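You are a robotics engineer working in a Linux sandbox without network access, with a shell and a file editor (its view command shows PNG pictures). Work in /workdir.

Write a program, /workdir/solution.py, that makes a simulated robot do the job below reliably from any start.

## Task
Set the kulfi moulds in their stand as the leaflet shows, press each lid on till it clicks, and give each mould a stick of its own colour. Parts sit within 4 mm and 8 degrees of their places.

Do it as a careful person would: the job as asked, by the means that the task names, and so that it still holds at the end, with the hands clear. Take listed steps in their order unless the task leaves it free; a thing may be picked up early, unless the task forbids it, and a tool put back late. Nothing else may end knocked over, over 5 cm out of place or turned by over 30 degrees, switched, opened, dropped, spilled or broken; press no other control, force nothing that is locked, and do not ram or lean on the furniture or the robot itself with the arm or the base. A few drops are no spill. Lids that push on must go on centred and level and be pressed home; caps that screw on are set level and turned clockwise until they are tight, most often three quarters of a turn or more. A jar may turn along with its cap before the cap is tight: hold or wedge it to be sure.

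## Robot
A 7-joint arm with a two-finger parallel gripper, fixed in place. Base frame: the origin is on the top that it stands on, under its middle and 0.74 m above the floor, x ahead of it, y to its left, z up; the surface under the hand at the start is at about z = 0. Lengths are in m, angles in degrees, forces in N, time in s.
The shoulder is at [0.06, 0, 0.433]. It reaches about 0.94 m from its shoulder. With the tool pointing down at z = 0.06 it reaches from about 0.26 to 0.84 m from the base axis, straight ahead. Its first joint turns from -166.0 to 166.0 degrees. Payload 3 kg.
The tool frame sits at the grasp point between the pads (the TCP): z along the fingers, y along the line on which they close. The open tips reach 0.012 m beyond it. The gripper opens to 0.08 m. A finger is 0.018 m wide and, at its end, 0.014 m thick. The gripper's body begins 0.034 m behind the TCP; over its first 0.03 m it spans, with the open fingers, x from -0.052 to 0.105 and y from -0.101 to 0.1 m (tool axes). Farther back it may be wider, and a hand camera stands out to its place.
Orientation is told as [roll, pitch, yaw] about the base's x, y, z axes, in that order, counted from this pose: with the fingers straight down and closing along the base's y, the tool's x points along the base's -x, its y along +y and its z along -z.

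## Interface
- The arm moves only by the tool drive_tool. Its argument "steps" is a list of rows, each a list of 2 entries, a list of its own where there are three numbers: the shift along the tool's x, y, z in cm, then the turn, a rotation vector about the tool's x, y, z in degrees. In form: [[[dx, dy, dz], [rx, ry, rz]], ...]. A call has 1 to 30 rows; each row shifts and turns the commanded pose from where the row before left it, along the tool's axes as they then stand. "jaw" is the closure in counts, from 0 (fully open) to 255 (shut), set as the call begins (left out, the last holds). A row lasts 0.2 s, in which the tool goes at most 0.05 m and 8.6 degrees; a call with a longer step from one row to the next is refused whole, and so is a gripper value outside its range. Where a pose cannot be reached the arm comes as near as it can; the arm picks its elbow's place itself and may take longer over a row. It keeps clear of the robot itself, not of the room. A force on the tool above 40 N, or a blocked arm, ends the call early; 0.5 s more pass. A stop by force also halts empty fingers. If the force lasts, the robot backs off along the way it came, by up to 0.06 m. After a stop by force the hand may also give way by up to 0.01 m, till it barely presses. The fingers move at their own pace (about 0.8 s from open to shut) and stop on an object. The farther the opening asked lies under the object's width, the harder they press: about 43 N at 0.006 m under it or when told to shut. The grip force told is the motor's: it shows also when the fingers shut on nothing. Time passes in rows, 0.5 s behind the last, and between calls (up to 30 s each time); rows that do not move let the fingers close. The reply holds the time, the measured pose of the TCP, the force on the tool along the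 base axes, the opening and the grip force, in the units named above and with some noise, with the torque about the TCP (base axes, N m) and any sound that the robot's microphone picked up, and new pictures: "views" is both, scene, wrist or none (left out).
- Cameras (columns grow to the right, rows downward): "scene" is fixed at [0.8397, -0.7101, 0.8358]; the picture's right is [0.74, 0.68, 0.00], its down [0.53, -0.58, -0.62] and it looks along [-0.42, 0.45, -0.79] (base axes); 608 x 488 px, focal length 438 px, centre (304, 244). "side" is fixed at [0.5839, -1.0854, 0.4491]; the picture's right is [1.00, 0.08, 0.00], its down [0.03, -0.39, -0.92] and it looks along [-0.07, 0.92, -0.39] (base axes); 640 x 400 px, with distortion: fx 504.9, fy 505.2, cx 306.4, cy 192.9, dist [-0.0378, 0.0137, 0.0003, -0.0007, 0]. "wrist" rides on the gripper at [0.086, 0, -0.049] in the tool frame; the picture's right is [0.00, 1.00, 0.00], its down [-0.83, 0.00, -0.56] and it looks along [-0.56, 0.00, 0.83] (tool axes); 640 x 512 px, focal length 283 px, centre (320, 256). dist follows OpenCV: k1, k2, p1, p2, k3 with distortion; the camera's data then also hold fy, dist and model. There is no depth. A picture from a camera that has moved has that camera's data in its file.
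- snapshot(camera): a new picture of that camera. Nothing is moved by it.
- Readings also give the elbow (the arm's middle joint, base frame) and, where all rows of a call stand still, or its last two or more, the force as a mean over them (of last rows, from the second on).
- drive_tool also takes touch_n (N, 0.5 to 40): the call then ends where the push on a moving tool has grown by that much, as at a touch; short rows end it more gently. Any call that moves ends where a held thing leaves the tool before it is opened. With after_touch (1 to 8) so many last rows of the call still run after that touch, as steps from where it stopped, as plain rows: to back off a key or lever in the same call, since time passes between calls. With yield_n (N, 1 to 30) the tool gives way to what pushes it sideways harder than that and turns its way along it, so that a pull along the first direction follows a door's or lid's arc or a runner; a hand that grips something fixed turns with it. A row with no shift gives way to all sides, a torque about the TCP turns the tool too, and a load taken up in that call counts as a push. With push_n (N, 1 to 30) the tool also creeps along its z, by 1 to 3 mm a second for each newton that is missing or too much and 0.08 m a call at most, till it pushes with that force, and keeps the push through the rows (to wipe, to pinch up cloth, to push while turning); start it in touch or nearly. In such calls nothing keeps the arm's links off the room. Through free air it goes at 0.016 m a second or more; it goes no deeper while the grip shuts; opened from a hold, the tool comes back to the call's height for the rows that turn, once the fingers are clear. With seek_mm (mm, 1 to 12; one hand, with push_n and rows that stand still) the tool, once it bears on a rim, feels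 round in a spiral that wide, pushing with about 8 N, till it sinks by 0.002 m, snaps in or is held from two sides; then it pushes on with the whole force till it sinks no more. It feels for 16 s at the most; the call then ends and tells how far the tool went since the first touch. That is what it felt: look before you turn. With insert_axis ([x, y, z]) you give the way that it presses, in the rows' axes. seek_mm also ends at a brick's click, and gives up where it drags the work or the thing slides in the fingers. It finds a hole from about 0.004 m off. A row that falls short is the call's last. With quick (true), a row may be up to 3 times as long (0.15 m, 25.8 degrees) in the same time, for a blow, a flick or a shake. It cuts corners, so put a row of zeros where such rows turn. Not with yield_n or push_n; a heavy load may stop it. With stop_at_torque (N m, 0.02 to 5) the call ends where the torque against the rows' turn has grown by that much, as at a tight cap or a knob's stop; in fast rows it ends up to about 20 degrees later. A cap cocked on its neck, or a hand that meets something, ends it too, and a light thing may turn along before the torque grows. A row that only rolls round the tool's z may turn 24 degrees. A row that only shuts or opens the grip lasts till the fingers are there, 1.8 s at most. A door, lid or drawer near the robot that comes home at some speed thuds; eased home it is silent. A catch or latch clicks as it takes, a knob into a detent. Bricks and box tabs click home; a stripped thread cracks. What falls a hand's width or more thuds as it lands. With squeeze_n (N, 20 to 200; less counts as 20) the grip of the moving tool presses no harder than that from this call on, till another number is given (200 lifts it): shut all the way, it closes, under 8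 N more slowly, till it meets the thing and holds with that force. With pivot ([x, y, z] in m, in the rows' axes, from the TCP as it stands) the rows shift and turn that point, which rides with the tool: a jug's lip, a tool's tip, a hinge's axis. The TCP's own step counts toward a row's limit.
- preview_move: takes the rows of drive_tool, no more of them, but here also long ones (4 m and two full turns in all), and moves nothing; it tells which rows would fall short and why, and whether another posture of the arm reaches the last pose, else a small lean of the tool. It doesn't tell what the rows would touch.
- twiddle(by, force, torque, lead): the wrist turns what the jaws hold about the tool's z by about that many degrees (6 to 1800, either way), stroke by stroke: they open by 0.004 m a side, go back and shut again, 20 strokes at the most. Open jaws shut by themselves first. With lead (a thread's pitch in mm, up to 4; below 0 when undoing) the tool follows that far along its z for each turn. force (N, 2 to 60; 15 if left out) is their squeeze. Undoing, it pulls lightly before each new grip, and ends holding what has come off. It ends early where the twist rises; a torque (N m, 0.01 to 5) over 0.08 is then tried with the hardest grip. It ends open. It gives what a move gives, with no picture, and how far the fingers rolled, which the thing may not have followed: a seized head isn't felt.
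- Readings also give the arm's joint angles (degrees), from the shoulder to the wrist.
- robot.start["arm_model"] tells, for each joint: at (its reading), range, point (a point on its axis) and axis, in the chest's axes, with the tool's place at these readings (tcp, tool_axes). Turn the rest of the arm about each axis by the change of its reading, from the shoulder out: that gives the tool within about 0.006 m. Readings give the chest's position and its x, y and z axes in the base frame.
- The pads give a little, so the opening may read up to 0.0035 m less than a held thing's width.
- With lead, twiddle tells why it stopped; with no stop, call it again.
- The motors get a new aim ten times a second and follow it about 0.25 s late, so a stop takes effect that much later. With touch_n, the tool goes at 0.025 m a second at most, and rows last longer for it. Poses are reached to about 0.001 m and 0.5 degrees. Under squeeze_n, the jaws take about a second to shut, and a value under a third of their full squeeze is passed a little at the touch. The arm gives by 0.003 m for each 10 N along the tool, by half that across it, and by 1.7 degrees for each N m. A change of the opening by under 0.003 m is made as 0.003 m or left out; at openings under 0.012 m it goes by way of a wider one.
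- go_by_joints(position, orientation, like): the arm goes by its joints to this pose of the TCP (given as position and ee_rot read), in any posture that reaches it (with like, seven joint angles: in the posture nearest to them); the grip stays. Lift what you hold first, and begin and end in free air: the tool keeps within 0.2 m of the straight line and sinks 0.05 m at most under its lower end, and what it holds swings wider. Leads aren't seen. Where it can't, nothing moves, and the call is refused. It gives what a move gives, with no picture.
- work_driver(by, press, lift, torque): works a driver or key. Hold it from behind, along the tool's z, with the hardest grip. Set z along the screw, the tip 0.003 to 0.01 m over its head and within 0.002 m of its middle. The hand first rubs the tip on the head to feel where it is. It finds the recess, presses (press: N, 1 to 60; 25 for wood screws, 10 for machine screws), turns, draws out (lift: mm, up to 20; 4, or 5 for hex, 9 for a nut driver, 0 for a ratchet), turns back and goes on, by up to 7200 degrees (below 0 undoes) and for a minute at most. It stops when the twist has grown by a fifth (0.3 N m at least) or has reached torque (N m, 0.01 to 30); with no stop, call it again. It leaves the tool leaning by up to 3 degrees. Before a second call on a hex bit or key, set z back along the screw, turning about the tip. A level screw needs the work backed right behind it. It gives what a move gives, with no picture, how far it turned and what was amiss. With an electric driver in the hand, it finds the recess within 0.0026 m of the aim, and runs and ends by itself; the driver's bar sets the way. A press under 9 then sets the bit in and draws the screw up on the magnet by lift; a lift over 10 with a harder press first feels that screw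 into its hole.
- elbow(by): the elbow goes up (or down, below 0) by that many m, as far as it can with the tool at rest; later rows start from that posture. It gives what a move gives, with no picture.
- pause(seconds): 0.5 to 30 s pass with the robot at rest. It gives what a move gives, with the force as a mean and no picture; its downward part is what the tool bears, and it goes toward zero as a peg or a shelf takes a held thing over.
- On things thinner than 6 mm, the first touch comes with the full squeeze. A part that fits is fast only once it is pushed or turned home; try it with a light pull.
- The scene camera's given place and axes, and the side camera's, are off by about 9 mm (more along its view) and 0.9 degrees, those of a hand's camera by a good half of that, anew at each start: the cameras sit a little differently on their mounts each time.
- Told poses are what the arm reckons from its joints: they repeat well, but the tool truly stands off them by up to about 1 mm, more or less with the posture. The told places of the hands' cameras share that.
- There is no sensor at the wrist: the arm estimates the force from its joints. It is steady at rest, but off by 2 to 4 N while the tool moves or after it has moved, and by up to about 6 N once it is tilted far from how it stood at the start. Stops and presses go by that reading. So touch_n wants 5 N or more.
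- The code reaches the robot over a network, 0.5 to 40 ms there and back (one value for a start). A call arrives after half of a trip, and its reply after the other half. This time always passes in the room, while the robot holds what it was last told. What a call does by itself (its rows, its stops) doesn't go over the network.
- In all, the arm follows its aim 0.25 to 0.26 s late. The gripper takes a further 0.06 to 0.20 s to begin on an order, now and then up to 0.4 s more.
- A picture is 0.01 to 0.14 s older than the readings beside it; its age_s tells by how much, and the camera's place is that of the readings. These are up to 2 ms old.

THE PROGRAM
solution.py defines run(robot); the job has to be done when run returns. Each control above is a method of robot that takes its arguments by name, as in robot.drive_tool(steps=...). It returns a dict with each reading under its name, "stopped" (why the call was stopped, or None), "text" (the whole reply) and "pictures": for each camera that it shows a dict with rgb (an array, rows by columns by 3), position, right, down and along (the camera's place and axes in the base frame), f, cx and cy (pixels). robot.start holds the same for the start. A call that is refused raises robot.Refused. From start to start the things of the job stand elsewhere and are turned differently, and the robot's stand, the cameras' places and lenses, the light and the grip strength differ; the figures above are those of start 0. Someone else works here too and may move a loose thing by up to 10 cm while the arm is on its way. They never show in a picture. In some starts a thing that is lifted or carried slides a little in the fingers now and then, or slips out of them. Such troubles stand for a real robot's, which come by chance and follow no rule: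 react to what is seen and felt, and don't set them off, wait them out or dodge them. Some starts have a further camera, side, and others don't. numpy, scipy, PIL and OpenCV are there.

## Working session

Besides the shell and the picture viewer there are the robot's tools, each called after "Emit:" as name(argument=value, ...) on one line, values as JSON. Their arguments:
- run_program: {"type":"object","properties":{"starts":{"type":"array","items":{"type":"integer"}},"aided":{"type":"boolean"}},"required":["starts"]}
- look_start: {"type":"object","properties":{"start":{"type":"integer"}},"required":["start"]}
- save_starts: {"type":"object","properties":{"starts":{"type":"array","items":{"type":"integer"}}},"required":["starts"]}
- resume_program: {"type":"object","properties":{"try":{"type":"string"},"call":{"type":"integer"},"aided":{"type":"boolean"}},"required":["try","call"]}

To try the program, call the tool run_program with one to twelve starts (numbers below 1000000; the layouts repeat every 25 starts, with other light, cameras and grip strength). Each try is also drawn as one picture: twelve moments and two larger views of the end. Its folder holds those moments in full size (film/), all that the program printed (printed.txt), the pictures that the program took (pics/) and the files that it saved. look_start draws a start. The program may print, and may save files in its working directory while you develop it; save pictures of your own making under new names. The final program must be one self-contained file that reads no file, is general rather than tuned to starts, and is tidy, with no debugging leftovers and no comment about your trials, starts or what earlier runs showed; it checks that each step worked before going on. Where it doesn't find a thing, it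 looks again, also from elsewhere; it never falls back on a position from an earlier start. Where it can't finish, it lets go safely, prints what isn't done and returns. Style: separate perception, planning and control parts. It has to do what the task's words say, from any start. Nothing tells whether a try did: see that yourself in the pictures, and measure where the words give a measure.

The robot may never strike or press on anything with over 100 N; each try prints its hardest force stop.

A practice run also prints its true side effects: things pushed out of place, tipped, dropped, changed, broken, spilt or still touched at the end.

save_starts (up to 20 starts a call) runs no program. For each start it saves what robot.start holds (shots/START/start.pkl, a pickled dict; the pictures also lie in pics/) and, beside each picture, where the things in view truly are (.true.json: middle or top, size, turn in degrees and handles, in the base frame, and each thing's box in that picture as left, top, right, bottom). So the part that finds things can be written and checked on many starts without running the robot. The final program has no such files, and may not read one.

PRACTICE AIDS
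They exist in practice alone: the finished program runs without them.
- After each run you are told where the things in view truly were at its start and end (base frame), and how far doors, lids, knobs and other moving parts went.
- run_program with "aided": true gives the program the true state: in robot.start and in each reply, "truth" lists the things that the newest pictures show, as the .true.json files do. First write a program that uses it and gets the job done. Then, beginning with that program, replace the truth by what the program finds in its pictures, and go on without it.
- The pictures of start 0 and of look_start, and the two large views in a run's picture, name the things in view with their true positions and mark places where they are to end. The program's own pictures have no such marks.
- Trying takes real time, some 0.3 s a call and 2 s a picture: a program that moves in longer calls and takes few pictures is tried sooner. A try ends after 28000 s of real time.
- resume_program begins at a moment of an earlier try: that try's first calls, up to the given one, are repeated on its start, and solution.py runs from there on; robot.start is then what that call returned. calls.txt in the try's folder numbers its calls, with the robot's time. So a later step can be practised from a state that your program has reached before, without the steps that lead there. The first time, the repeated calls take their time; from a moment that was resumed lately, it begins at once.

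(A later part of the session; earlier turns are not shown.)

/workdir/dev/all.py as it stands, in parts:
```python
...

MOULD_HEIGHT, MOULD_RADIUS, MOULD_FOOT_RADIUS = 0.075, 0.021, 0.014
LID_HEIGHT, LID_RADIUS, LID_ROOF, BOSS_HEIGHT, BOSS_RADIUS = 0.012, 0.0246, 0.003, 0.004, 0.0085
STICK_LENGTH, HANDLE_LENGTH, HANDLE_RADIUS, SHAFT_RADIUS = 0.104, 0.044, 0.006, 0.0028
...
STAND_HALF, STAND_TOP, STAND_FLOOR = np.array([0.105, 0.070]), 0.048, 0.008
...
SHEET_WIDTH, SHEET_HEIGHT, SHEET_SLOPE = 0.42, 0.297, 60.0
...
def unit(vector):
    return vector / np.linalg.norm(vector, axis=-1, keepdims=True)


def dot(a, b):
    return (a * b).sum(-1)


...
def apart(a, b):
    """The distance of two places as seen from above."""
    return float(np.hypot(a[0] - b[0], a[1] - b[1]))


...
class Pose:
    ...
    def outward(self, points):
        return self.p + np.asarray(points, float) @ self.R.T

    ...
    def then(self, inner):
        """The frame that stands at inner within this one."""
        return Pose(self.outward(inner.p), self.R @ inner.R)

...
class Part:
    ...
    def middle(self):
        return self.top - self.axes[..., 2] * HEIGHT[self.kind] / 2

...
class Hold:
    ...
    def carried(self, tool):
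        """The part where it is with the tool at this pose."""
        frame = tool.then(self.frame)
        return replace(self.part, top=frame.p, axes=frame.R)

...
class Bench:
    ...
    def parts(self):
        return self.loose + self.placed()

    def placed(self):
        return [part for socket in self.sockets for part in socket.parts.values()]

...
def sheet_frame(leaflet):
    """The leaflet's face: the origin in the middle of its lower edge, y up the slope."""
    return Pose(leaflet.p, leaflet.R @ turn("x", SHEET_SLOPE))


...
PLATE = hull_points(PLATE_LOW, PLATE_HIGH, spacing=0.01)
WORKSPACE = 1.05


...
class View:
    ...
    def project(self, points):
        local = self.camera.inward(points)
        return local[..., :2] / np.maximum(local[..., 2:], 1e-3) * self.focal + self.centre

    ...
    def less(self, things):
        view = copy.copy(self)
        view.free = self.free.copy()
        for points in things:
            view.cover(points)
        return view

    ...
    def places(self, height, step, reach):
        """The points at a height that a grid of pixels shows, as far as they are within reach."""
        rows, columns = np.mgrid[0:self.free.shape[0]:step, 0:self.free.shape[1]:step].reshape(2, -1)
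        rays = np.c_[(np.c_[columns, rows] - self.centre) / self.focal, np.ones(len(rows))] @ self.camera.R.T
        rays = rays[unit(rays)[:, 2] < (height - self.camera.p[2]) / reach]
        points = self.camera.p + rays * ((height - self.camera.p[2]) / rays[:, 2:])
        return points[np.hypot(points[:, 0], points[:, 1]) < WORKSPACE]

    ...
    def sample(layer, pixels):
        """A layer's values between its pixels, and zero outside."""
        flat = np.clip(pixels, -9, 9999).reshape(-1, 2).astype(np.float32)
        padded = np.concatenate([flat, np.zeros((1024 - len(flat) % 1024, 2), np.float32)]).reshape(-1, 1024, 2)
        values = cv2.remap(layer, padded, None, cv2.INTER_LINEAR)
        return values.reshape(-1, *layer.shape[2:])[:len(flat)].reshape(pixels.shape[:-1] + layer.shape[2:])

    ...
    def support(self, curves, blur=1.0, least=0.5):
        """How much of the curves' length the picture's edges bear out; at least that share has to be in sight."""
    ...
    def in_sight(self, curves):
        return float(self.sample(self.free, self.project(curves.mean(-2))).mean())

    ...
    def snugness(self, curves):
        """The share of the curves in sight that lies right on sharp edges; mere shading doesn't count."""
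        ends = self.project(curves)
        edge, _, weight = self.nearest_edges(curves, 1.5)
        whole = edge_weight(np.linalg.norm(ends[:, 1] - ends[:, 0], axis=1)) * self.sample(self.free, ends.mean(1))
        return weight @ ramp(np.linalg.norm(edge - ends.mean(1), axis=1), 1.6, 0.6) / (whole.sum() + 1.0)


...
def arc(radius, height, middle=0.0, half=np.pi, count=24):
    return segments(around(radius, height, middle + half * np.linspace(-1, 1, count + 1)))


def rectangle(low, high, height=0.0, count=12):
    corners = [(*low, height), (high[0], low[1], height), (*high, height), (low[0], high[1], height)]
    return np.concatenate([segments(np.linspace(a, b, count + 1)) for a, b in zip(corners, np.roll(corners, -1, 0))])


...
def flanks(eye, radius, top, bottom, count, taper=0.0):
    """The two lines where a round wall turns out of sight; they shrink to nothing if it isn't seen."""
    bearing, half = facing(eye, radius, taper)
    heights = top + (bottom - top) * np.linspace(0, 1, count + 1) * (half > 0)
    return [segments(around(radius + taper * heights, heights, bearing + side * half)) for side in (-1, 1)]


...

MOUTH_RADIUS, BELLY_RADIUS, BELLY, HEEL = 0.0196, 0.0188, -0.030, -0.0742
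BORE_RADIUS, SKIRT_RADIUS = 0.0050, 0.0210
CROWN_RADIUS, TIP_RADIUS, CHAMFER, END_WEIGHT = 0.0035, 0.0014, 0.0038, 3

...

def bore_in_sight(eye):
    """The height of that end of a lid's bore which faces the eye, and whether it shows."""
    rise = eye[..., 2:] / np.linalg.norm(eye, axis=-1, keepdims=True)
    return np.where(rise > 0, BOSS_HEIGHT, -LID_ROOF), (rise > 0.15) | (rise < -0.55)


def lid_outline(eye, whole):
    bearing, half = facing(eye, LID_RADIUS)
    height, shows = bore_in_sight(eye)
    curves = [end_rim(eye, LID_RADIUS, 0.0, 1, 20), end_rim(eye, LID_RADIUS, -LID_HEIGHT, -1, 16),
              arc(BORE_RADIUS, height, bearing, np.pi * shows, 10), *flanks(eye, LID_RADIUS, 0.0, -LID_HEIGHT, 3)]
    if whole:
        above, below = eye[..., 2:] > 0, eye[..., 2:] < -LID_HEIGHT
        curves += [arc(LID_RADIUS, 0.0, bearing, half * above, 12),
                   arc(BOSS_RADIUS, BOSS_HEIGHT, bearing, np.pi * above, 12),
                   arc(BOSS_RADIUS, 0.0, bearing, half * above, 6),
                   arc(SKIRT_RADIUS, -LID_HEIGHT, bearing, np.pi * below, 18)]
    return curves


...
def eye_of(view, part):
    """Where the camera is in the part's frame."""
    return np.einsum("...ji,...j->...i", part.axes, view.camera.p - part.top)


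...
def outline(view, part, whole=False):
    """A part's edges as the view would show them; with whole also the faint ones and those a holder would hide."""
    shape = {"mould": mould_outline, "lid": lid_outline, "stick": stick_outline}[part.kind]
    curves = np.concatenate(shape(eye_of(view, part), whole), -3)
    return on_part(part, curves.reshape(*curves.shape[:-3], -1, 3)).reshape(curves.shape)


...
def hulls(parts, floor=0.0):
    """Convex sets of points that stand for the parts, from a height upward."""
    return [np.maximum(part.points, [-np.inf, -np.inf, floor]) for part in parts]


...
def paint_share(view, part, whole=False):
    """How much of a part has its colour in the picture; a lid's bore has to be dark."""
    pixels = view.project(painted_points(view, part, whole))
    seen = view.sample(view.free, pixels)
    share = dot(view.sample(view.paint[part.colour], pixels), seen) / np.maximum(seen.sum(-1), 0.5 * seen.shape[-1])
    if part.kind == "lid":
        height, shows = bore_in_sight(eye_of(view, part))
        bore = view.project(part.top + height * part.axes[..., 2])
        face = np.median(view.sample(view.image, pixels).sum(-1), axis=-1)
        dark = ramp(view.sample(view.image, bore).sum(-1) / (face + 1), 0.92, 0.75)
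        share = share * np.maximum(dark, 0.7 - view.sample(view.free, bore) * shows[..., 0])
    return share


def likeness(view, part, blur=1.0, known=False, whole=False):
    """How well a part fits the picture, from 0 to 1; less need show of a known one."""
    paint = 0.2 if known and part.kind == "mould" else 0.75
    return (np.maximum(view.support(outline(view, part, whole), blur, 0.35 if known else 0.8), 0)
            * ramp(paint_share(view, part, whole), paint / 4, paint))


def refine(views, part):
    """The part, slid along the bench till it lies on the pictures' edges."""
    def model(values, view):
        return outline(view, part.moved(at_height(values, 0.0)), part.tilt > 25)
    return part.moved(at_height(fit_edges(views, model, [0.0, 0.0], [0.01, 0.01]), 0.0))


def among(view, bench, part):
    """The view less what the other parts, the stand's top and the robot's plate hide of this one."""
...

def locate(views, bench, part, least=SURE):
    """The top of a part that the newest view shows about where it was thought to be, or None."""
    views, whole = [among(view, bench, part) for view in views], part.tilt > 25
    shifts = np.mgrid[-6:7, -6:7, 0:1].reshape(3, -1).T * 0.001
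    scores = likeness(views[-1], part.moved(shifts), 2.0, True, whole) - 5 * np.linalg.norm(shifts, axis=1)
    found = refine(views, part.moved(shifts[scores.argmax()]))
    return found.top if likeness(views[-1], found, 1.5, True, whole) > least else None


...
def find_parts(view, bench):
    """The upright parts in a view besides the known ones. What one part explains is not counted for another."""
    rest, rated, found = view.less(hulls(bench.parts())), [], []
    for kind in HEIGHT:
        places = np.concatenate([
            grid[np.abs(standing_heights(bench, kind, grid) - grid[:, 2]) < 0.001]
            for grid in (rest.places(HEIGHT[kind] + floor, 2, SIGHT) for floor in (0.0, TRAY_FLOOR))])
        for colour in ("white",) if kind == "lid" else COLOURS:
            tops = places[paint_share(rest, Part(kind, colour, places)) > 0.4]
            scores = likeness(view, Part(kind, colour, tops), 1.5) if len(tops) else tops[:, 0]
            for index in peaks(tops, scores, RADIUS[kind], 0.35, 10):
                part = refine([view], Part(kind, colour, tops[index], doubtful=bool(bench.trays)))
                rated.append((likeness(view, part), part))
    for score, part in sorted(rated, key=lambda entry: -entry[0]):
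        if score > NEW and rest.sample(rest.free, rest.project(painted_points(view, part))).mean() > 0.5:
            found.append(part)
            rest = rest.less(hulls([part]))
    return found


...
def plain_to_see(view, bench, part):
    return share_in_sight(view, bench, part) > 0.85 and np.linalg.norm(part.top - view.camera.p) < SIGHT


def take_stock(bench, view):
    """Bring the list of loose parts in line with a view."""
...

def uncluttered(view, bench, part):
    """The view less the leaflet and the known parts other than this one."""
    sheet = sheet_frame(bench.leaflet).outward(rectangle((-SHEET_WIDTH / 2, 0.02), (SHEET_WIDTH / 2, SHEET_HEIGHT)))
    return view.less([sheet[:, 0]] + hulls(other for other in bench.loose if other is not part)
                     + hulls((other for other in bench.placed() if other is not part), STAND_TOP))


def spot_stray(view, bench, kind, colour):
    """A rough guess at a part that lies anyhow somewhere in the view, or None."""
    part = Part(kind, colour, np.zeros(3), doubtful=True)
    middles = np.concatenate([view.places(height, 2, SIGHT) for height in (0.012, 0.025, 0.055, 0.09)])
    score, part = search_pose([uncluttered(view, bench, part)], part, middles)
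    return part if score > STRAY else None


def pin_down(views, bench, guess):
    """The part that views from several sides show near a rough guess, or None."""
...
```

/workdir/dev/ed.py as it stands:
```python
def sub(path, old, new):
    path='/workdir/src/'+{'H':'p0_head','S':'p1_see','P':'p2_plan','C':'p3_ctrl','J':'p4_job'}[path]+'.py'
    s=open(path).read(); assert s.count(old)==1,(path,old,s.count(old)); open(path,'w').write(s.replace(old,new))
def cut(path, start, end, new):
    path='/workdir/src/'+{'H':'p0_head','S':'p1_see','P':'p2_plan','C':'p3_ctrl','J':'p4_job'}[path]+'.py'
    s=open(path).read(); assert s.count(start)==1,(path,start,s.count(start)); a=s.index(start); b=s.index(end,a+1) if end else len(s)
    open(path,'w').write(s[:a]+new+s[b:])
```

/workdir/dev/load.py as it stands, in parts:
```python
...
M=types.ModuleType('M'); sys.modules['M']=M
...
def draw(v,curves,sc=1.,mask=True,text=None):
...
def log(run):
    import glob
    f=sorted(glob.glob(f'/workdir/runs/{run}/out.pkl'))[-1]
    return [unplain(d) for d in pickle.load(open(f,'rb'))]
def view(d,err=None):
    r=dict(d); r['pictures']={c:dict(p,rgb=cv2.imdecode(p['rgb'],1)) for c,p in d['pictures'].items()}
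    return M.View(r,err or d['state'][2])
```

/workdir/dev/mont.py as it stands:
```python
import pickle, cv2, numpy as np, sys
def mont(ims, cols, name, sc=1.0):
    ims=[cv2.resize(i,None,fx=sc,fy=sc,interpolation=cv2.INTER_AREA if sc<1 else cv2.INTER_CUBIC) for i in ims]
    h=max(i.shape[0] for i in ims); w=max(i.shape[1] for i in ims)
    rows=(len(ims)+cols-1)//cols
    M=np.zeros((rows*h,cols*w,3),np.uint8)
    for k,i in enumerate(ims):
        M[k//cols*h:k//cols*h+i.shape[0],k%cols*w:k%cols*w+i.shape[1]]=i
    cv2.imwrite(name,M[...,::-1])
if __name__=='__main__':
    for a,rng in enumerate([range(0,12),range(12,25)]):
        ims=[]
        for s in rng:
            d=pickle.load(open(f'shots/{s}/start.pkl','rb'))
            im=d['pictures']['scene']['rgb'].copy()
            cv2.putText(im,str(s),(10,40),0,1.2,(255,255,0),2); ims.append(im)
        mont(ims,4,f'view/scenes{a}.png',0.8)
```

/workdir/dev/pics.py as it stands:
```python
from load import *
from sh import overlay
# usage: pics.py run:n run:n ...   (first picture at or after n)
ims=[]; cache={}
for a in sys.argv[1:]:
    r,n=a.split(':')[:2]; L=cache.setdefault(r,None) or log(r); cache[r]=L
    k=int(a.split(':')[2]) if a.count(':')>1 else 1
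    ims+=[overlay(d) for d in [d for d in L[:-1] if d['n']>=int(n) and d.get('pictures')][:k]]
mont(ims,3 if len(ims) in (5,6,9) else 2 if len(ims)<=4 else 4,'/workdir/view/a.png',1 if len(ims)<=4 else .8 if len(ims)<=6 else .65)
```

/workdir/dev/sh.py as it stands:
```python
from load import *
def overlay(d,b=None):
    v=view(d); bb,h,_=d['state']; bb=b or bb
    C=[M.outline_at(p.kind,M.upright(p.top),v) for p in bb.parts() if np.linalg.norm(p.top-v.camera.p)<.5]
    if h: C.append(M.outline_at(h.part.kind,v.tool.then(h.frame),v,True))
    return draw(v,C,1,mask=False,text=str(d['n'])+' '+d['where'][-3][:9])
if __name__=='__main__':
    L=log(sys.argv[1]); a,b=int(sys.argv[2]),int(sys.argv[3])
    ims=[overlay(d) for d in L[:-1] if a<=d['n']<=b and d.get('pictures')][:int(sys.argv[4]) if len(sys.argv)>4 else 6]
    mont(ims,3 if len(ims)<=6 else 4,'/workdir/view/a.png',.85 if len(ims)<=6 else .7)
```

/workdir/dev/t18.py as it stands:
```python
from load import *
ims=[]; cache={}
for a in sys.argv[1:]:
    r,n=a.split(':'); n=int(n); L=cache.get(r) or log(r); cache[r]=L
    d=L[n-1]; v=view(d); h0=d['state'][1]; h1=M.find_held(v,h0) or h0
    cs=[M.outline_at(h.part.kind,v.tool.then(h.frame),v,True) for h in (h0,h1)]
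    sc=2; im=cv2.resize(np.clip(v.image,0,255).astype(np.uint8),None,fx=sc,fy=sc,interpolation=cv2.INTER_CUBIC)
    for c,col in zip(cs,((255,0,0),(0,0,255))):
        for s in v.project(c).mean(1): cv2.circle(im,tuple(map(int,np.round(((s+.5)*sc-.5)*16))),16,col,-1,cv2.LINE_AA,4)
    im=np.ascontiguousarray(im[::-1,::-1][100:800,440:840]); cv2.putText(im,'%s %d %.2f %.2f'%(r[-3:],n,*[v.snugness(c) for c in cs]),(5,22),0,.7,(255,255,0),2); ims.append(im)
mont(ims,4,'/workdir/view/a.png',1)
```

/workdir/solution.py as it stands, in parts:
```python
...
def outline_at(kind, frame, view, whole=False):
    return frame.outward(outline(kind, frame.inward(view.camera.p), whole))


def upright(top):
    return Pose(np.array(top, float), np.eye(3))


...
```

```bash
cd /workdir/dev && python - <<'E'
from ed import *
sub('H',"MOULD_HEIGHT, MOULD_RADIUS, MOULD_FOOT_RADIUS = 0.075, 0.021, 0.014","MOULD_HEIGHT, MOULD_RADIUS, MOULD_FOOT_RADIUS = 0.075, 0.0208, 0.0138")
sub('H',"0.012, 0.0246, 0.003, 0.004, 0.0085","0.012, 0.0247, 0.003, 0.004, 0.0088")
sub('S',"MOUTH_RADIUS, BELLY_RADIUS, BELLY, HEEL = 0.0196, 0.0188, -0.030, -0.0742","MOUTH_RADIUS, BELLY_RADIUS, BELLY, HEEL = 0.0191, 0.0188, -0.030, -0.0736")
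sub('S',"BORE_RADIUS, SKIRT_RADIUS = 0.0050, 0.0210","BORE_RADIUS, SKIRT_RADIUS = 0.0053, 0.0210")
sub('S',"CROWN_RADIUS, TIP_RADIUS, CHAMFER, END_WEIGHT = 0.0035, 0.0014, 0.0038, 3","CROWN_RADIUS, TIP_RADIUS, CHAMFER, END_WEIGHT = 0.0043, 0.0014, 0.0035, 3")
s=open('sh.py').read()
s=s.replace("M.outline_at(p.kind,M.upright(p.top),v)","M.outline(v,p,p.tilt>25)").replace("M.outline_at(h.part.kind,v.tool.then(h.frame),v,True)","M.outline(v,h.carried(v.tool),True)")
open('sh.py','w').write(s)
s=open('t18.py').read()
s=s.replace("M.outline_at(h.part.kind,v.tool.then(h.frame),v,True)","M.outline(v,h.carried(v.tool),True)")
open('t18.py','w').write(s)
E
cat ex_drop.py; cat held_data.py; cat t20.py | head -40; cat truth.py
```

```text
# ---- experiment: drop parts and photograph them ----
def _run(robot):
    job = Job(robot); job.survey(); arm, b = job.arm, job.bench
    rng = np.random.default_rng(int(abs(b.stand.p[1]) * 1e4)); spots = []
    plan = [("mould", 0), ("lid", 1), ("stick", 0), ("lid", 1), ("mould", 0), ("lid", 0), ("stick", 0), ("lid", 0), ("stick", 0)]
    for k, (kind, flip) in enumerate(plan):
        try:
            part = min((p for p in b.loose if p.kind == kind and all(apart(p.top, s) > .07 for s in spots)), key=lambda p: abs(apart(p.top, SHOULDER) - .55))
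            if flip:
                solids = obstacles(b, [part]); out = azimuth(part.top - SHOULDER)
                gs = [g for g in (rate_grasp(part, solids, out + o, 30) for o in range(-120, 220, 10)) if g]
                grasp = max(gs, key=lambda g: g.merit)
            else: grasp = plan_grasps(b, part)[0]
            arm.fly_to(grasp.entry); job.pick(part, grasp)
            if flip:
                spot = b.stand.outward([-.1 if k == 1 else .12, -.17, 0]); out = azimuth(spot - SHOULDER)
                arm.rise(.3); end = Pose(at_height(spot, .3), tool_axes(out + 180, 0))
                arm.move(carry_way(arm.aim, arm.heading, end, out + 180))
                arm.drive([Pose(at_height(spot + turn("z", out)[:, 0] * .05, .25), tool_axes(out + 180, -85)), Pose(at_height(spot + turn("z", out)[:, 0] * .05, .11), tool_axes(out + 180, -85))], touch_n=10)
                print("flip", arm.reading["ee_rot"], arm.pose.p)
            else:
                share = rng.uniform(.25, .8); spot = part.top * (1 - share) + b.stand.p * share + np.r_[rng.uniform(-.04, .04, 2), 0]
                arm.move([Pose(at_height(spot, CRUISE[kind]), turn("y", 12) @ arm.aim.R)])
            arm.set_jaws(.08); job.hold = None; spots.append(arm.pose.p)
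            arm.drive([arm.aim.raised(.15)])
            if flip: arm.drive([Pose(at_height(spot, .32), tool_axes(out + 180, 0))])
        except (Trouble, ValueError, IndexError) as t: print(k, t); job.hold = None; arm.set_jaws(.08)
    arm.rise(.3)
    for x, y, h in [(-.25, 0, 90), (.25, 0, 90), (0, -.1, 90), (-.25, 0, 0), (.25, 0, 180)]:
        job.look_at(b.stand.outward([x, y, .04]), .34, b.stand.yaw + h)
    for x, y in [(-.22, 0), (-.08, -.08), (.08, -.08), (.22, 0)]:
        for h in (90, 200, -20):
            job.look_at(b.stand.outward([x, y, .02]), .24, b.stand.yaw + h)
from load import *
import glob
out=[]
for r in sorted(sum((glob.glob('/workdir/runs/%s*'%a) for a in ('014','015')),[])):
    run=os.path.basename(r); L=log(run); first=None
    for d in L[:-1]:
        h=d['state'][1]
        if h is None: first=None; continue
        if first is None: first=(d['n'],h)
        if d.get('pictures') and 'take_aim' in d['where']:
            e=d['state'][2]
            out.append(dict(run=run,n=d['n'],pick=first[0],kind=h.part.kind,colour=first[1].part.colour,lean=first[1].lean,top=first[1].top,err=(e.p,e.R),d={k:d[k] for k in('pictures','position','ee_rot','width')}))
pickle.dump(out,open('held.pkl','wb')); print(len(out))
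from load import *
D=pickle.load(open('held.pkl','rb'))
names={'mould':['MOULD_RADIUS','MOULD_FOOT_RADIUS','MOULD_HEIGHT','MOULD_WALL'],'stick':['CROWN_RADIUS','HANDLE_LENGTH','STICK_LENGTH','HANDLE_RADIUS','SHAFT_RADIUS'],'lid':['LID_RADIUS','LID_HEIGHT','BOSS_HEIGHT','BOSS_RADIUS','BORE_RADIUS']}
for kind,ns in names.items():
    E=[e for e in D if e['kind']==kind]; E=[e for e in E if abs(e['lean'])>5][::2]+[e for e in E if abs(e['lean'])<=5][::4]
    vs=[]
    for e in E:
        v=view(e['d'],M.Pose(*e['err'])); v.f=v.tool.then(M.Hold(None,e['lean'],e['top']).frame); vs.append(v)
    g=[getattr(M,n) for n in ns]
    def model(x,v):
        for n,a in zip(ns,x): setattr(M,n,a)
        M.TAPER=(M.MOULD_RADIUS-M.MOULD_FOOT_RADIUS)/M.MOULD_HEIGHT
        return M.outline_at(kind,v.f.then(M.Pose(np.array([0,0,x[-1]]),np.eye(3))),v,True)
    x=M.fit_edges(vs,model,g+[0],[.001]*(len(g)+1),(4,3,2))
    print(kind,len(vs),dict(zip(ns+['dz'],(x*1e3).round(2).tolist())))
import json, glob, pickle, numpy as np
def things(s):
    out=[]
    for f in sorted(glob.glob(f'/workdir/shots/{s}/pics/*.true.json')):
        for t in json.load(open(f))['things']:
            if not any(o['name']==t['name'] and np.linalg.norm(np.subtract(o['centre'],t['centre']))<.004 for o in out): out.append(t)
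    return out
def start(s): return pickle.load(open(f'/workdir/shots/{s}/start.pkl','rb'))
if __name__=='__main__':
    names=set()
    for s in range(40):
        T=things(s); d=start(s)
        names|={(t['name'],tuple(t['size'])) for t in T}
        st=[t for t in T if t['name']=='kulfi stand'][0]
        r=[np.hypot(*t['centre'][:2]) for t in T]
        print(s,len(T),st['centre'],st['yaw'],sorted({t['yaw'] for t in T if 'mould' in t['name']}),'r %.3f %.3f'%(min(r),max(r)),d['position'],d['ee_rot'],d['chest position'],list(d['pictures']),d['pictures']['wrist']['f'])
    for n in sorted(names): print(n)
def full(s):
    "all 19 things: dict kind -> list of (colour, xy); the unlisted lids follow from their tray"
    T=things(s); out={'mould':[], 'stick':[], 'lid':[]}
    for t in T:
        n=t['name'].split()
        if n[-1]=='stand': out['stand']=(np.array(t['centre'][:2]),t['yaw'])
        elif n[-1]=='lid': pass
        else: out[n[-1]].append((n[0],np.array(t['centre'][:2]),t['yaw']))
    for c,p,y in out['mould']:
        a=np.radians(y); out['lid'].append(('white',p+.07*np.array([np.sin(a),-np.cos(a)]),y))
    return out
```

```bash
cd /workdir/dev && cat > t24.py <<'E'
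# regression: take_stock / locate on the recorded pictures against the recorded states
from load import *
import copy
for run in sys.argv[1:]:
    L=log(run); t0=time.process_time(); diffs=[]; n=0; lost=[]; extra=[]
    for i,d in enumerate(L[:-2]):
        if not d.get('pictures'): continue
        w=d['where']
        if 'survey_parts' in w or 'pick' in w:
            b=copy.deepcopy(d['state'][0]); v=view(d); M.take_stock(b,v); n+=1
            after=L[i+1]['state'][0]
            for p in after.loose:
                m=[q for q in b.loose if q.kind==p.kind and M.apart(p.top,q.top)<.008]
                if not m: lost.append((d['n'],str(p)))
                else: diffs.append(M.apart(p.top,m[0].top))
            for q in b.loose:
                if not [p for p in after.loose if q.kind==p.kind and M.apart(p.top,q.top)<.008]: extra.append((d['n'],str(q),q.top.round(3).tolist()))
    print(run,n,'cpu/view %.2f'%((time.process_time()-t0)/n),'diff mm 95%% %.2f max %.2f'%(np.percentile(diffs,95)*1e3,max(diffs)*1e3),'lost',lost,'extra',extra)
E
(timeout 570 python t24.py 015_start101 015_start105 015_start109 015_start110 015_start100 015_start106 > /tmp/a.txt 2>&1 &) ; timeout 570 python t24.py 015_start111 015_start112 015_start114 015_start118 015_start120 015_start121; sleep 5; cat /tmp/a.txt
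```

```text
015_start111 39 cpu/view 1.26 diff mm 95% 0.90 max 4.72 lost [(61, 'green stick')] extra [(57, 'green stick', [0.435, 0.057, 0.104])]
015_start112 38 cpu/view 1.28 diff mm 95% 0.95 max 6.23 lost [] extra []
015_start114 44 cpu/view 1.25 diff mm 95% 0.82 max 7.00 lost [] extra [(421, 'white lid', [0.479, 0.6, 0.012])]
015_start118 44 cpu/view 1.26 diff mm 95% 0.93 max 5.94 lost [] extra [(60, 'white lid', [0.037, 0.363, 0.012])]
015_start120 42 cpu/view 1.31 diff mm 95% 0.93 max 5.59 lost [] extra []
015_start121 38 cpu/view 1.23 diff mm 95% 0.88 max 5.44 lost [(279, 'white lid')] extra [(305, 'white lid', [-0.181, 0.419, 0.012])]
```

```bash
sleep 15; cat /tmp/a.txt; cd /workdir/dev; python pics.py 015_start111:57 015_start114:421 015_start118:60 015_start121:279 015_start121:305 015_start111:61
```

```text
015_start101 38 cpu/view 1.30 diff mm 95% 0.71 max 4.15 lost [] extra []
015_start105 39 cpu/view 1.30 diff mm 95% 0.97 max 5.17 lost [] extra []
015_start109 40 cpu/view 1.31 diff mm 95% 1.07 max 6.69 lost [(296, 'white lid'), (296, 'white lid')] extra []
015_start110 40 cpu/view 1.26 diff mm 95% 0.77 max 4.68 lost [] extra [(39, 'white lid', [0.707, -0.162, 0.02])]
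015_start100 32 cpu/view 1.34 diff mm 95% 0.58 max 3.27 lost [(31, 'pink stick'), (328, 'white lid')] extra [(31, 'pink stick', [0.609, -0.387, 0.112]), (328, 'white lid', [0.688, -0.548, 0.017])]
015_start106 81 cpu/view 1.19 diff mm 95% 0.71 max 4.50 lost [] extra []
```

View /workdir/view/a.png

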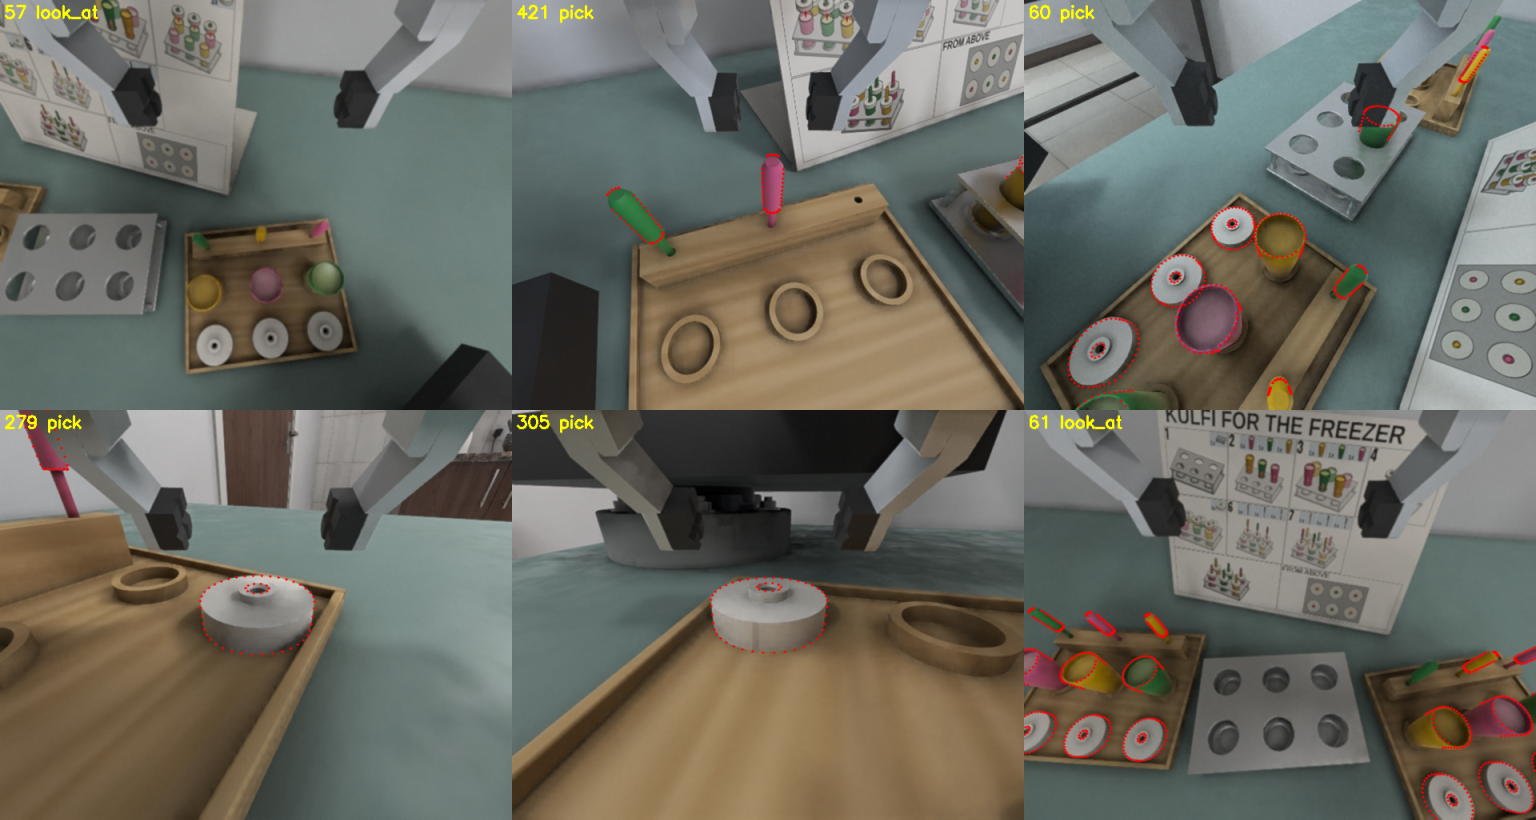

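```bash
cd /workdir/dev && cat > t25.py <<'E'
from load import *
import copy
ims=[]
for a in sys.argv[1:]:
    r,n=a.split(':'); L=log(r); d=L[int(n)-1]; v=view(d); b=copy.deepcopy(d['state'][0])
    for p in b.loose:
        if p.kind=='lid' and M.plain_to_see(v,b,p):
            w=M.among(v,b,p); q=M.refine([w],p); print(a,p.top,'supp %.2f paint %.2f'%(w.support(M.outline(w,q),1.5,.35),M.paint_share(w,q)),M.locate([v],b,p))
    M.take_stock(b,v)
    new=[p for p in b.loose if all(M.apart(p.top,q.top)>.008 for q in d['state'][0].loose)]
    for p in new: print(' new',p,p.top,'supp %.2f paint %.2f snug %.2f whole %.2f'%(v.support(M.outline(v,p),1,.8),M.paint_share(v,p),v.snugness(M.outline(v,p)),v.support(M.outline(v,p,True),1,.8)))
    ims.append(draw(v,[M.outline(v,p) for p in b.loose],text=a))
mont(ims,3,'/workdir/view/a.png',.8)
E
python t25.py 015_start121:279 015_start109:296 015_start110:39 015_start114:421 015_start118:60 015_start121:305
```

```text
015_start121:279 [0.8837 0.0987 0.0203] supp 0.85 paint 1.00 [0.884  0.0988 0.0203]
015_start109:296 [0.8803 0.1345 0.0201] supp 0.80 paint 0.00 None
015_start110:39 [ 0.3447 -0.1753  0.02  ] supp 0.83 paint 1.00 [ 0.3447 -0.1757  0.02  ]
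 new white lid [0.4793 0.5995 0.012 ] supp 0.60 paint 0.97 snug 0.63 whole 0.48
015_start118:60 [0.3459 0.1198 0.02  ] supp 0.85 paint 1.00 [0.3458 0.1205 0.02  ]
015_start118:60 [0.2305 0.0136 0.02  ] supp 0.93 paint 1.00 [0.2306 0.0149 0.02  ]
 new white lid [0.0366 0.3628 0.012 ] supp 0.56 paint 0.94 snug 0.42 whole 0.38
015_start121:305 [0.1889 0.1347 0.0203] supp 0.88 paint 0.77 [0.1884 0.1344 0.0203]
 new white lid [-0.1809  0.4193  0.012 ] supp 0.63 paint 0.70 snug 0.54 whole 0.63
```

View /workdir/view/a.png

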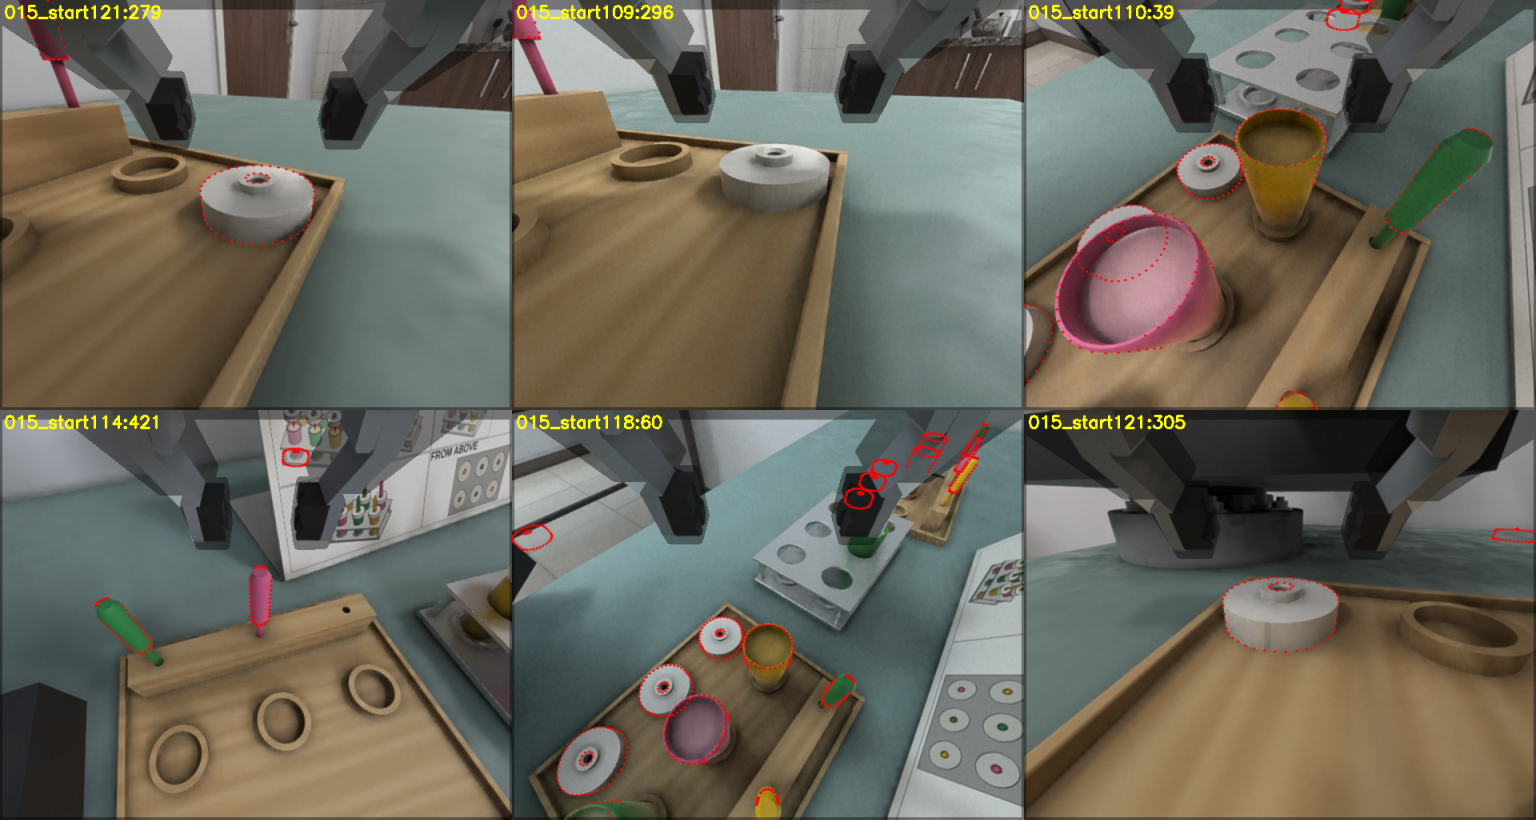

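```bash
cd /workdir/dev && python - <<'E'
from ed import *
sub('S',"WORKSPACE = 1.05\n","WORKSPACE, STEEP = 1.05, 0.5\n")
sub('S','''        """The points at a height that a grid of pixels shows, as far as they are within reach."""''','''        """The points at a height that a grid of pixels shows, as far as they are near and seen from above."""''')
sub('S',"rays = rays[unit(rays)[:, 2] < (height - self.camera.p[2]) / reach]","rays = rays[(unit(rays)[:, 2] < min(-STEEP, (height - self.camera.p[2]) / reach)) & (height < self.camera.p[2])]")
cut('S',"def bore_in_sight(eye):","def lid_outline",'''def bore_in_sight(eye):
    """The height of that end of a lid's bore which faces the eye, and how steeply the eye looks into it."""
    rise = eye[..., 2:] / np.linalg.norm(eye, axis=-1, keepdims=True)
    return np.where(rise > 0, BOSS_HEIGHT, -LID_ROOF), np.abs(rise) * ((rise > 0) | (rise < -0.55))


''')
sub('S',"    height, shows = bore_in_sight(eye)\n    curves","    height, steepness = bore_in_sight(eye)\n    curves")
sub('S',"arc(BORE_RADIUS, height, bearing, np.pi * shows, 10), *flanks(eye, LID_RADIUS, 0.0, -LID_HEIGHT, 3)]","arc(BORE_RADIUS, height, bearing, np.pi * (steepness > 0.15), 10),\n              *flanks(eye, LID_RADIUS, 0.0, -LID_HEIGHT, 3)]")
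sub('S',"height, shows = bore_in_sight(eye_of(view, part))","height, steepness = bore_in_sight(eye_of(view, part))")
sub('S',"view.sample(view.free, bore) * shows[..., 0])","view.sample(view.free, bore) * (steepness[..., 0] > STEEP))")
sub('S',"    rest, rated, found = view.less(hulls(bench.parts())), [], []","    rest, rated, found = uncluttered(view, bench), [], []")
cut('S',"def uncluttered(","def spot_stray",'')
sub('S',"def locate(views",'''def uncluttered(view, bench, part=None):
    """The view less the leaflet and the known parts other than this one."""
    sheet = sheet_frame(bench.leaflet).outward(rectangle((-SHEET_WIDTH / 2, 0.02), (SHEET_WIDTH / 2, SHEET_HEIGHT)))
    return view.less([sheet[:, 0]] + hulls(other for other in bench.loose if other is not part)
                     + hulls((other for other in bench.placed() if other is not part), STAND_TOP))


def locate(views''')
E
cat > t26.py <<'E'
# stray search on the drop experiment's pictures
from load import *
import copy
run=sys.argv[1]; L=log(run); P=[d for d in L[:-1] if d.get('pictures')][-17:]
b=copy.deepcopy(L[-1]['state'][0]); V=[view(d) for d in P]
for v in V[:5]: M.take_stock(b,v)
print([(str(p),p.top.round(3).tolist(),p.doubtful) for p in b.loose])
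b.loose=[p for p in b.loose if not p.doubtful]
found=[]
for kind,colour in [('mould','yellow'),('mould','green'),('mould','pink'),('stick','yellow'),('stick','green'),('stick','pink'),('lid','white')]:
  for k,v in enumerate(V[:3]):
    for rep in range(3):
        t=time.process_time(); g=M.spot_stray(v,b,kind,colour); t1=time.process_time()-t
        if g is None: print(kind,colour,k,'none %.1fs'%t1); break
        near=sorted((w for w in V[5:] if w.in_sight(M.outline(w,g,True))>.9),key=lambda w:np.linalg.norm(w.camera.p-g.middle))
        ch=[]
        for w in near:
            if all(np.dot(M.unit(w.camera.p-g.middle),M.unit(u.camera.p-g.middle))<.95 for u in ch) and len(ch)<3: ch.append(w)
        if len(ch)<2: print(kind,colour,k,g.middle,'too few views'); break
        t=time.process_time(); q=M.pin_down(ch,b,g)
        sc=q and [round(float(M.likeness(w,q,1.,whole=True)),2) for w in ch]
        print(kind,colour,k,'guess',g.middle.round(3),'tilt %.0f s %.2f %.1fs'%(g.tilt,M.likeness(v,g,1.,whole=True),t1),'->',q and (q.middle.round(4).tolist(),round(q.tilt),sc),'%.1fs'%(time.process_time()-t))
        if q is None: break
        b.loose.append(q); found.append((q,ch))
ims=[]
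for q,ch in found:
    w=ch[0]; c=w.project(q.middle); im=draw(w,[M.outline(w,q,True)],2,False); x,y=np.clip(np.int32([(639-c[0])*2,(511-c[1])*2]),[150,150],[1130,874]); ims.append(im[y-150:y+150,x-150:x+150])
mont(ims,5,'/workdir/view/%s.png'%run,1)
E
(timeout 570 python t26.py 016_start1 > /tmp/a.txt 2>&1 &) ; timeout 570 python t26.py 016_start9; sleep 20; cat /tmp/a.txt
```

```text
[('white lid', [0.293, 0.136, 0.02], False), ('white lid', [0.37, 0.134, 0.02], False), ('white lid', [0.214, 0.136, 0.02], False), ('pink mould', [0.216, 0.206, 0.083], False), ('yellow mould', [0.292, 0.206, 0.084], False), ('green stick', [0.216, 0.268, 0.113], False), ('white lid', [0.879, 0.135, 0.02], False), ('green mould', [0.879, 0.205, 0.083], False), ('pink mould', [0.802, 0.204, 0.083], False), ('yellow stick', [0.798, 0.267, 0.112], False), ('pink stick', [0.878, 0.266, 0.112], False), ('white lid', [0.801, 0.134, 0.02], False)]
mould yellow 0 guess [0.627 0.17  0.055] tilt 96 s 0.61 1.2s -> ([0.6182, 0.1707, 0.0665], 85, [0.97, 0.91, 0.95]) 3.5s
mould yellow 0 guess [0.494 0.227 0.005] tilt 30 s 0.58 1.2s -> None 3.0s
mould yellow 1 guess [0.44  0.241 0.021] tilt 43 s 0.36 1.7s -> None 3.7s
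mould yellow 2 none 1.5s
mould green 0 guess [0.389 0.174 0.022] tilt 100 s 0.85 1.2s -> ([0.3828, 0.1735, 0.0305], 89, [0.85, 0.86, 0.85]) 2.8s
mould green 0 guess [0.65  0.227 0.01 ] tilt 43 s 0.43 1.3s -> None 3.3s
mould green 1 guess [ 0.565  0.25  -0.011] tilt 47 s 0.25 1.0s -> None 3.0s
mould green 2 none 1.3s
mould pink 0 guess [0.525 0.255 0.017] tilt 36 s 0.39 1.2s -> None 0.1s
mould pink 1 none 0.1s
mould pink 2 none 1.2s
stick yellow 0 guess [0.495 0.217 0.05 ] tilt 22 s 0.70 1.4s -> ([0.4914, 0.2161, 0.0527], 75, [0.7, 0.55, 0.6]) 3.7s
stick yellow 0 none 1.3s
stick yellow 1 none 0.1s
stick yellow 2 none 1.6s
stick green 0 guess [0.566 0.223 0.053] tilt 41 s 0.61 1.4s -> ([0.5546, 0.2212, 0.0519], 74, [0.66, 0.58, 0.57]) 3.6s
stick green 0 none 0.1s
stick green 1 none 0.1s
stick green 2 none 0.1s
stick pink 0 guess [0.527 0.265 0.029] tilt 36 s 0.44 1.5s -> None 0.1s
stick pink 1 none 0.1s
stick pink 2 guess [0.461 0.221 0.053] tilt 45 s 0.29 1.3s -> None 0.1s
lid white 0 guess [ 0.501  0.153 -0.01 ] tilt 98 s 0.72 2.1s -> ([0.5542, 0.1199, 0.0317], 95, [0.4, 0.56, 0.28]) 5.1s
lid white 0 guess [0.432 0.143 0.031] tilt 111 s 0.81 2.1s -> ([0.3795, 0.1005, 0.0396], 84, [0.2, 0.54, 0.53]) 5.0s
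lid white 0 guess [ 0.499  0.151 -0.005] tilt 97 s 0.80 2.1s -> ([0.4718, 0.1232, 0.0691], 97, [0.45, 0.59, 0.27]) 5.0s
lid white 1 guess [0.397 0.322 0.029] tilt 127 s 0.75 1.9s -> ([0.4386, 0.3318, 0.0186], 130, [0.3, 0.55, 0.57]) 5.1s
lid white 1 guess [0.518 0.329 0.024] tilt 128 s 0.73 2.2s -> ([0.484, 0.3362, 0.0078], 132, [0.48, 0.61, 0.52]) 5.1s
lid white 1 guess [0.737 0.326 0.035] tilt 128 s 0.69 1.8s -> ([0.7342, 0.3458, 0.0113], 118, [0.7, 0.38, 0.41]) 5.8s
lid white 2 guess [0.591 0.097 0.066] tilt 112 s 0.77 2.1s -> ([0.6028, 0.1189, 0.0269], 96, [0.39, 0.21, 0.58]) 5.5s
lid white 2 guess [0.656 0.164 0.034] tilt 68 s 0.78 1.7s -> ([0.6692, 0.1456, 0.0009], 89, [0.41, 0.51, 0.2]) 5.3s
lid white 2 guess [0.665 0.196 0.012] tilt 65 s 0.69 1.8s -> ([0.6666, 0.2452, -0.0101], 89, [0.4, 0.49, 0.07]) 5.0s
[('white lid', [0.723, 0.49, 0.02], False), ('pink mould', [0.771, 0.438, 0.083], False), ('yellow mould', [0.712, 0.388, 0.083], False), ('pink stick', [0.75, 0.341, 0.113], False), ('green stick', [0.811, 0.391, 0.112], False), ('white lid', [0.367, 0.133, 0.02], False), ('white lid', [0.309, 0.079, 0.02], False), ('white lid', [0.252, 0.025, 0.02], False), ('green mould', [0.3, -0.025, 0.083], False), ('pink mould', [0.354, 0.029, 0.083], False), ('pink stick', [0.342, -0.07, 0.112], False), ('white lid', [0.619, 0.391, 0.02], True), ('yellow mould', [0.524, 0.207, 0.083], True)]
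mould yellow 0 guess [0.507 0.184 0.056] tilt 84 s 0.83 1.1s -> ([0.509, 0.1921, 0.0663], 85, [0.8, 0.78, 0.84]) 3.6s
mould yellow 0 guess [0.423 0.142 0.019] tilt 42 s 0.33 1.2s -> None 3.2s
mould yellow 1 none 1.6s
mould yellow 2 none 1.6s
mould green 0 guess [0.534 0.307 0.068] tilt 85 s 0.79 1.2s -> ([0.5331, 0.3041, 0.0669], 84, [0.85, 0.85, 0.88]) 2.9s
mould green 0 none 0.2s
mould green 1 none 1.4s
mould green 2 none 0.1s
mould pink 0 none 0.1s
mould pink 1 none 1.2s
mould pink 2 none 1.4s
stick yellow 0 guess [0.47  0.238 0.089] tilt 40 s 0.43 1.7s -> None 3.8s
stick yellow 1 guess [0.451 0.206 0.046] tilt 41 s 0.64 1.7s -> ([0.4466, 0.2062, 0.0495], 54, [0.57, 0.61, 0.51]) 3.3s
stick yellow 1 guess [0.584 0.19  0.013] tilt 155 s 0.60 1.4s -> None 0.1s
stick yellow 2 none 1.4s
stick green 0 none 0.2s
stick green 1 guess [0.515 0.129 0.028] tilt 139 s 0.50 1.4s -> None 0.1s
stick green 2 none 0.1s
stick pink 0 none 0.1s
stick pink 1 none 1.6s
stick pink 2 none 1.3s
lid white 0 guess [0.619 0.394 0.025] tilt 165 s 0.82 2.2s -> ([0.6192, 0.3915, 0.0153], 0, [0.94, 0.86, 0.79]) 5.2s
lid white 0 guess [0.575 0.058 0.058] tilt 132 s 0.72 1.8s -> ([0.5857, 0.0333, 0.0287], 136, [0.48, 0.42, 0.54]) 5.1s
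lid white 0 guess [0.6   0.327 0.03 ] tilt 107 s 0.92 2.1s -> ([0.6001, 0.3254, 0.0251], 106, [0.82, 0.78, 0.77]) 5.4s
lid white 1 guess [0.751 0.184 0.033] tilt 123 s 0.75 2.3s -> ([0.7351, 0.1291, -0.0019], 141, [0.33, 0.68, 0.59]) 5.6s
lid white 1 guess [0.733 0.169 0.034] tilt 123 s 0.70 2.0s -> ([0.7586, 0.1677, 0.0004], 130, [0.61, 0.49, 0.38]) 5.2s
lid white 1 guess [ 0.551 -0.01   0.031] tilt 123 s 0.69 1.9s -> ([0.5217, -0.0545, 0.013], 130, [0.64, 0.37, 0.02]) 5.4s
lid white 2 guess [0.422 0.276 0.065] tilt 112 s 0.73 1.8s -> ([0.4213, 0.2679, 0.0573], 110, [0.2, 0.78, 0.83]) 5.1s
lid white 2 guess [0.418 0.209 0.097] tilt 70 s 0.69 1.9s -> ([0.3973, 0.2364, 0.043], 85, [0.55, 0.33, 0.24]) 5.5s
lid white 2 guess [0.673 0.092 0.011] tilt 142 s 0.56 1.9s -> ([0.6301, 0.0704, 0.0231], 130, [0.43, 0.37, 0.39]) 5.3s
```

```bash
cd /workdir/dev && python - <<'E'
from load import *
ims=[]
for run in ('016_start9','016_start1','016_start0'):
    L=log(run); P=[d for d in L[:-1] if d.get('pictures')][-17:]
    for k in (0,1,2):
        v=view(P[k]); ims.append(draw(v,[],mask=False,text=run[-2:]+' %d'%k))
mont(ims,3,'/workdir/view/a.png',.8)
E
```

```text
(no output)
```

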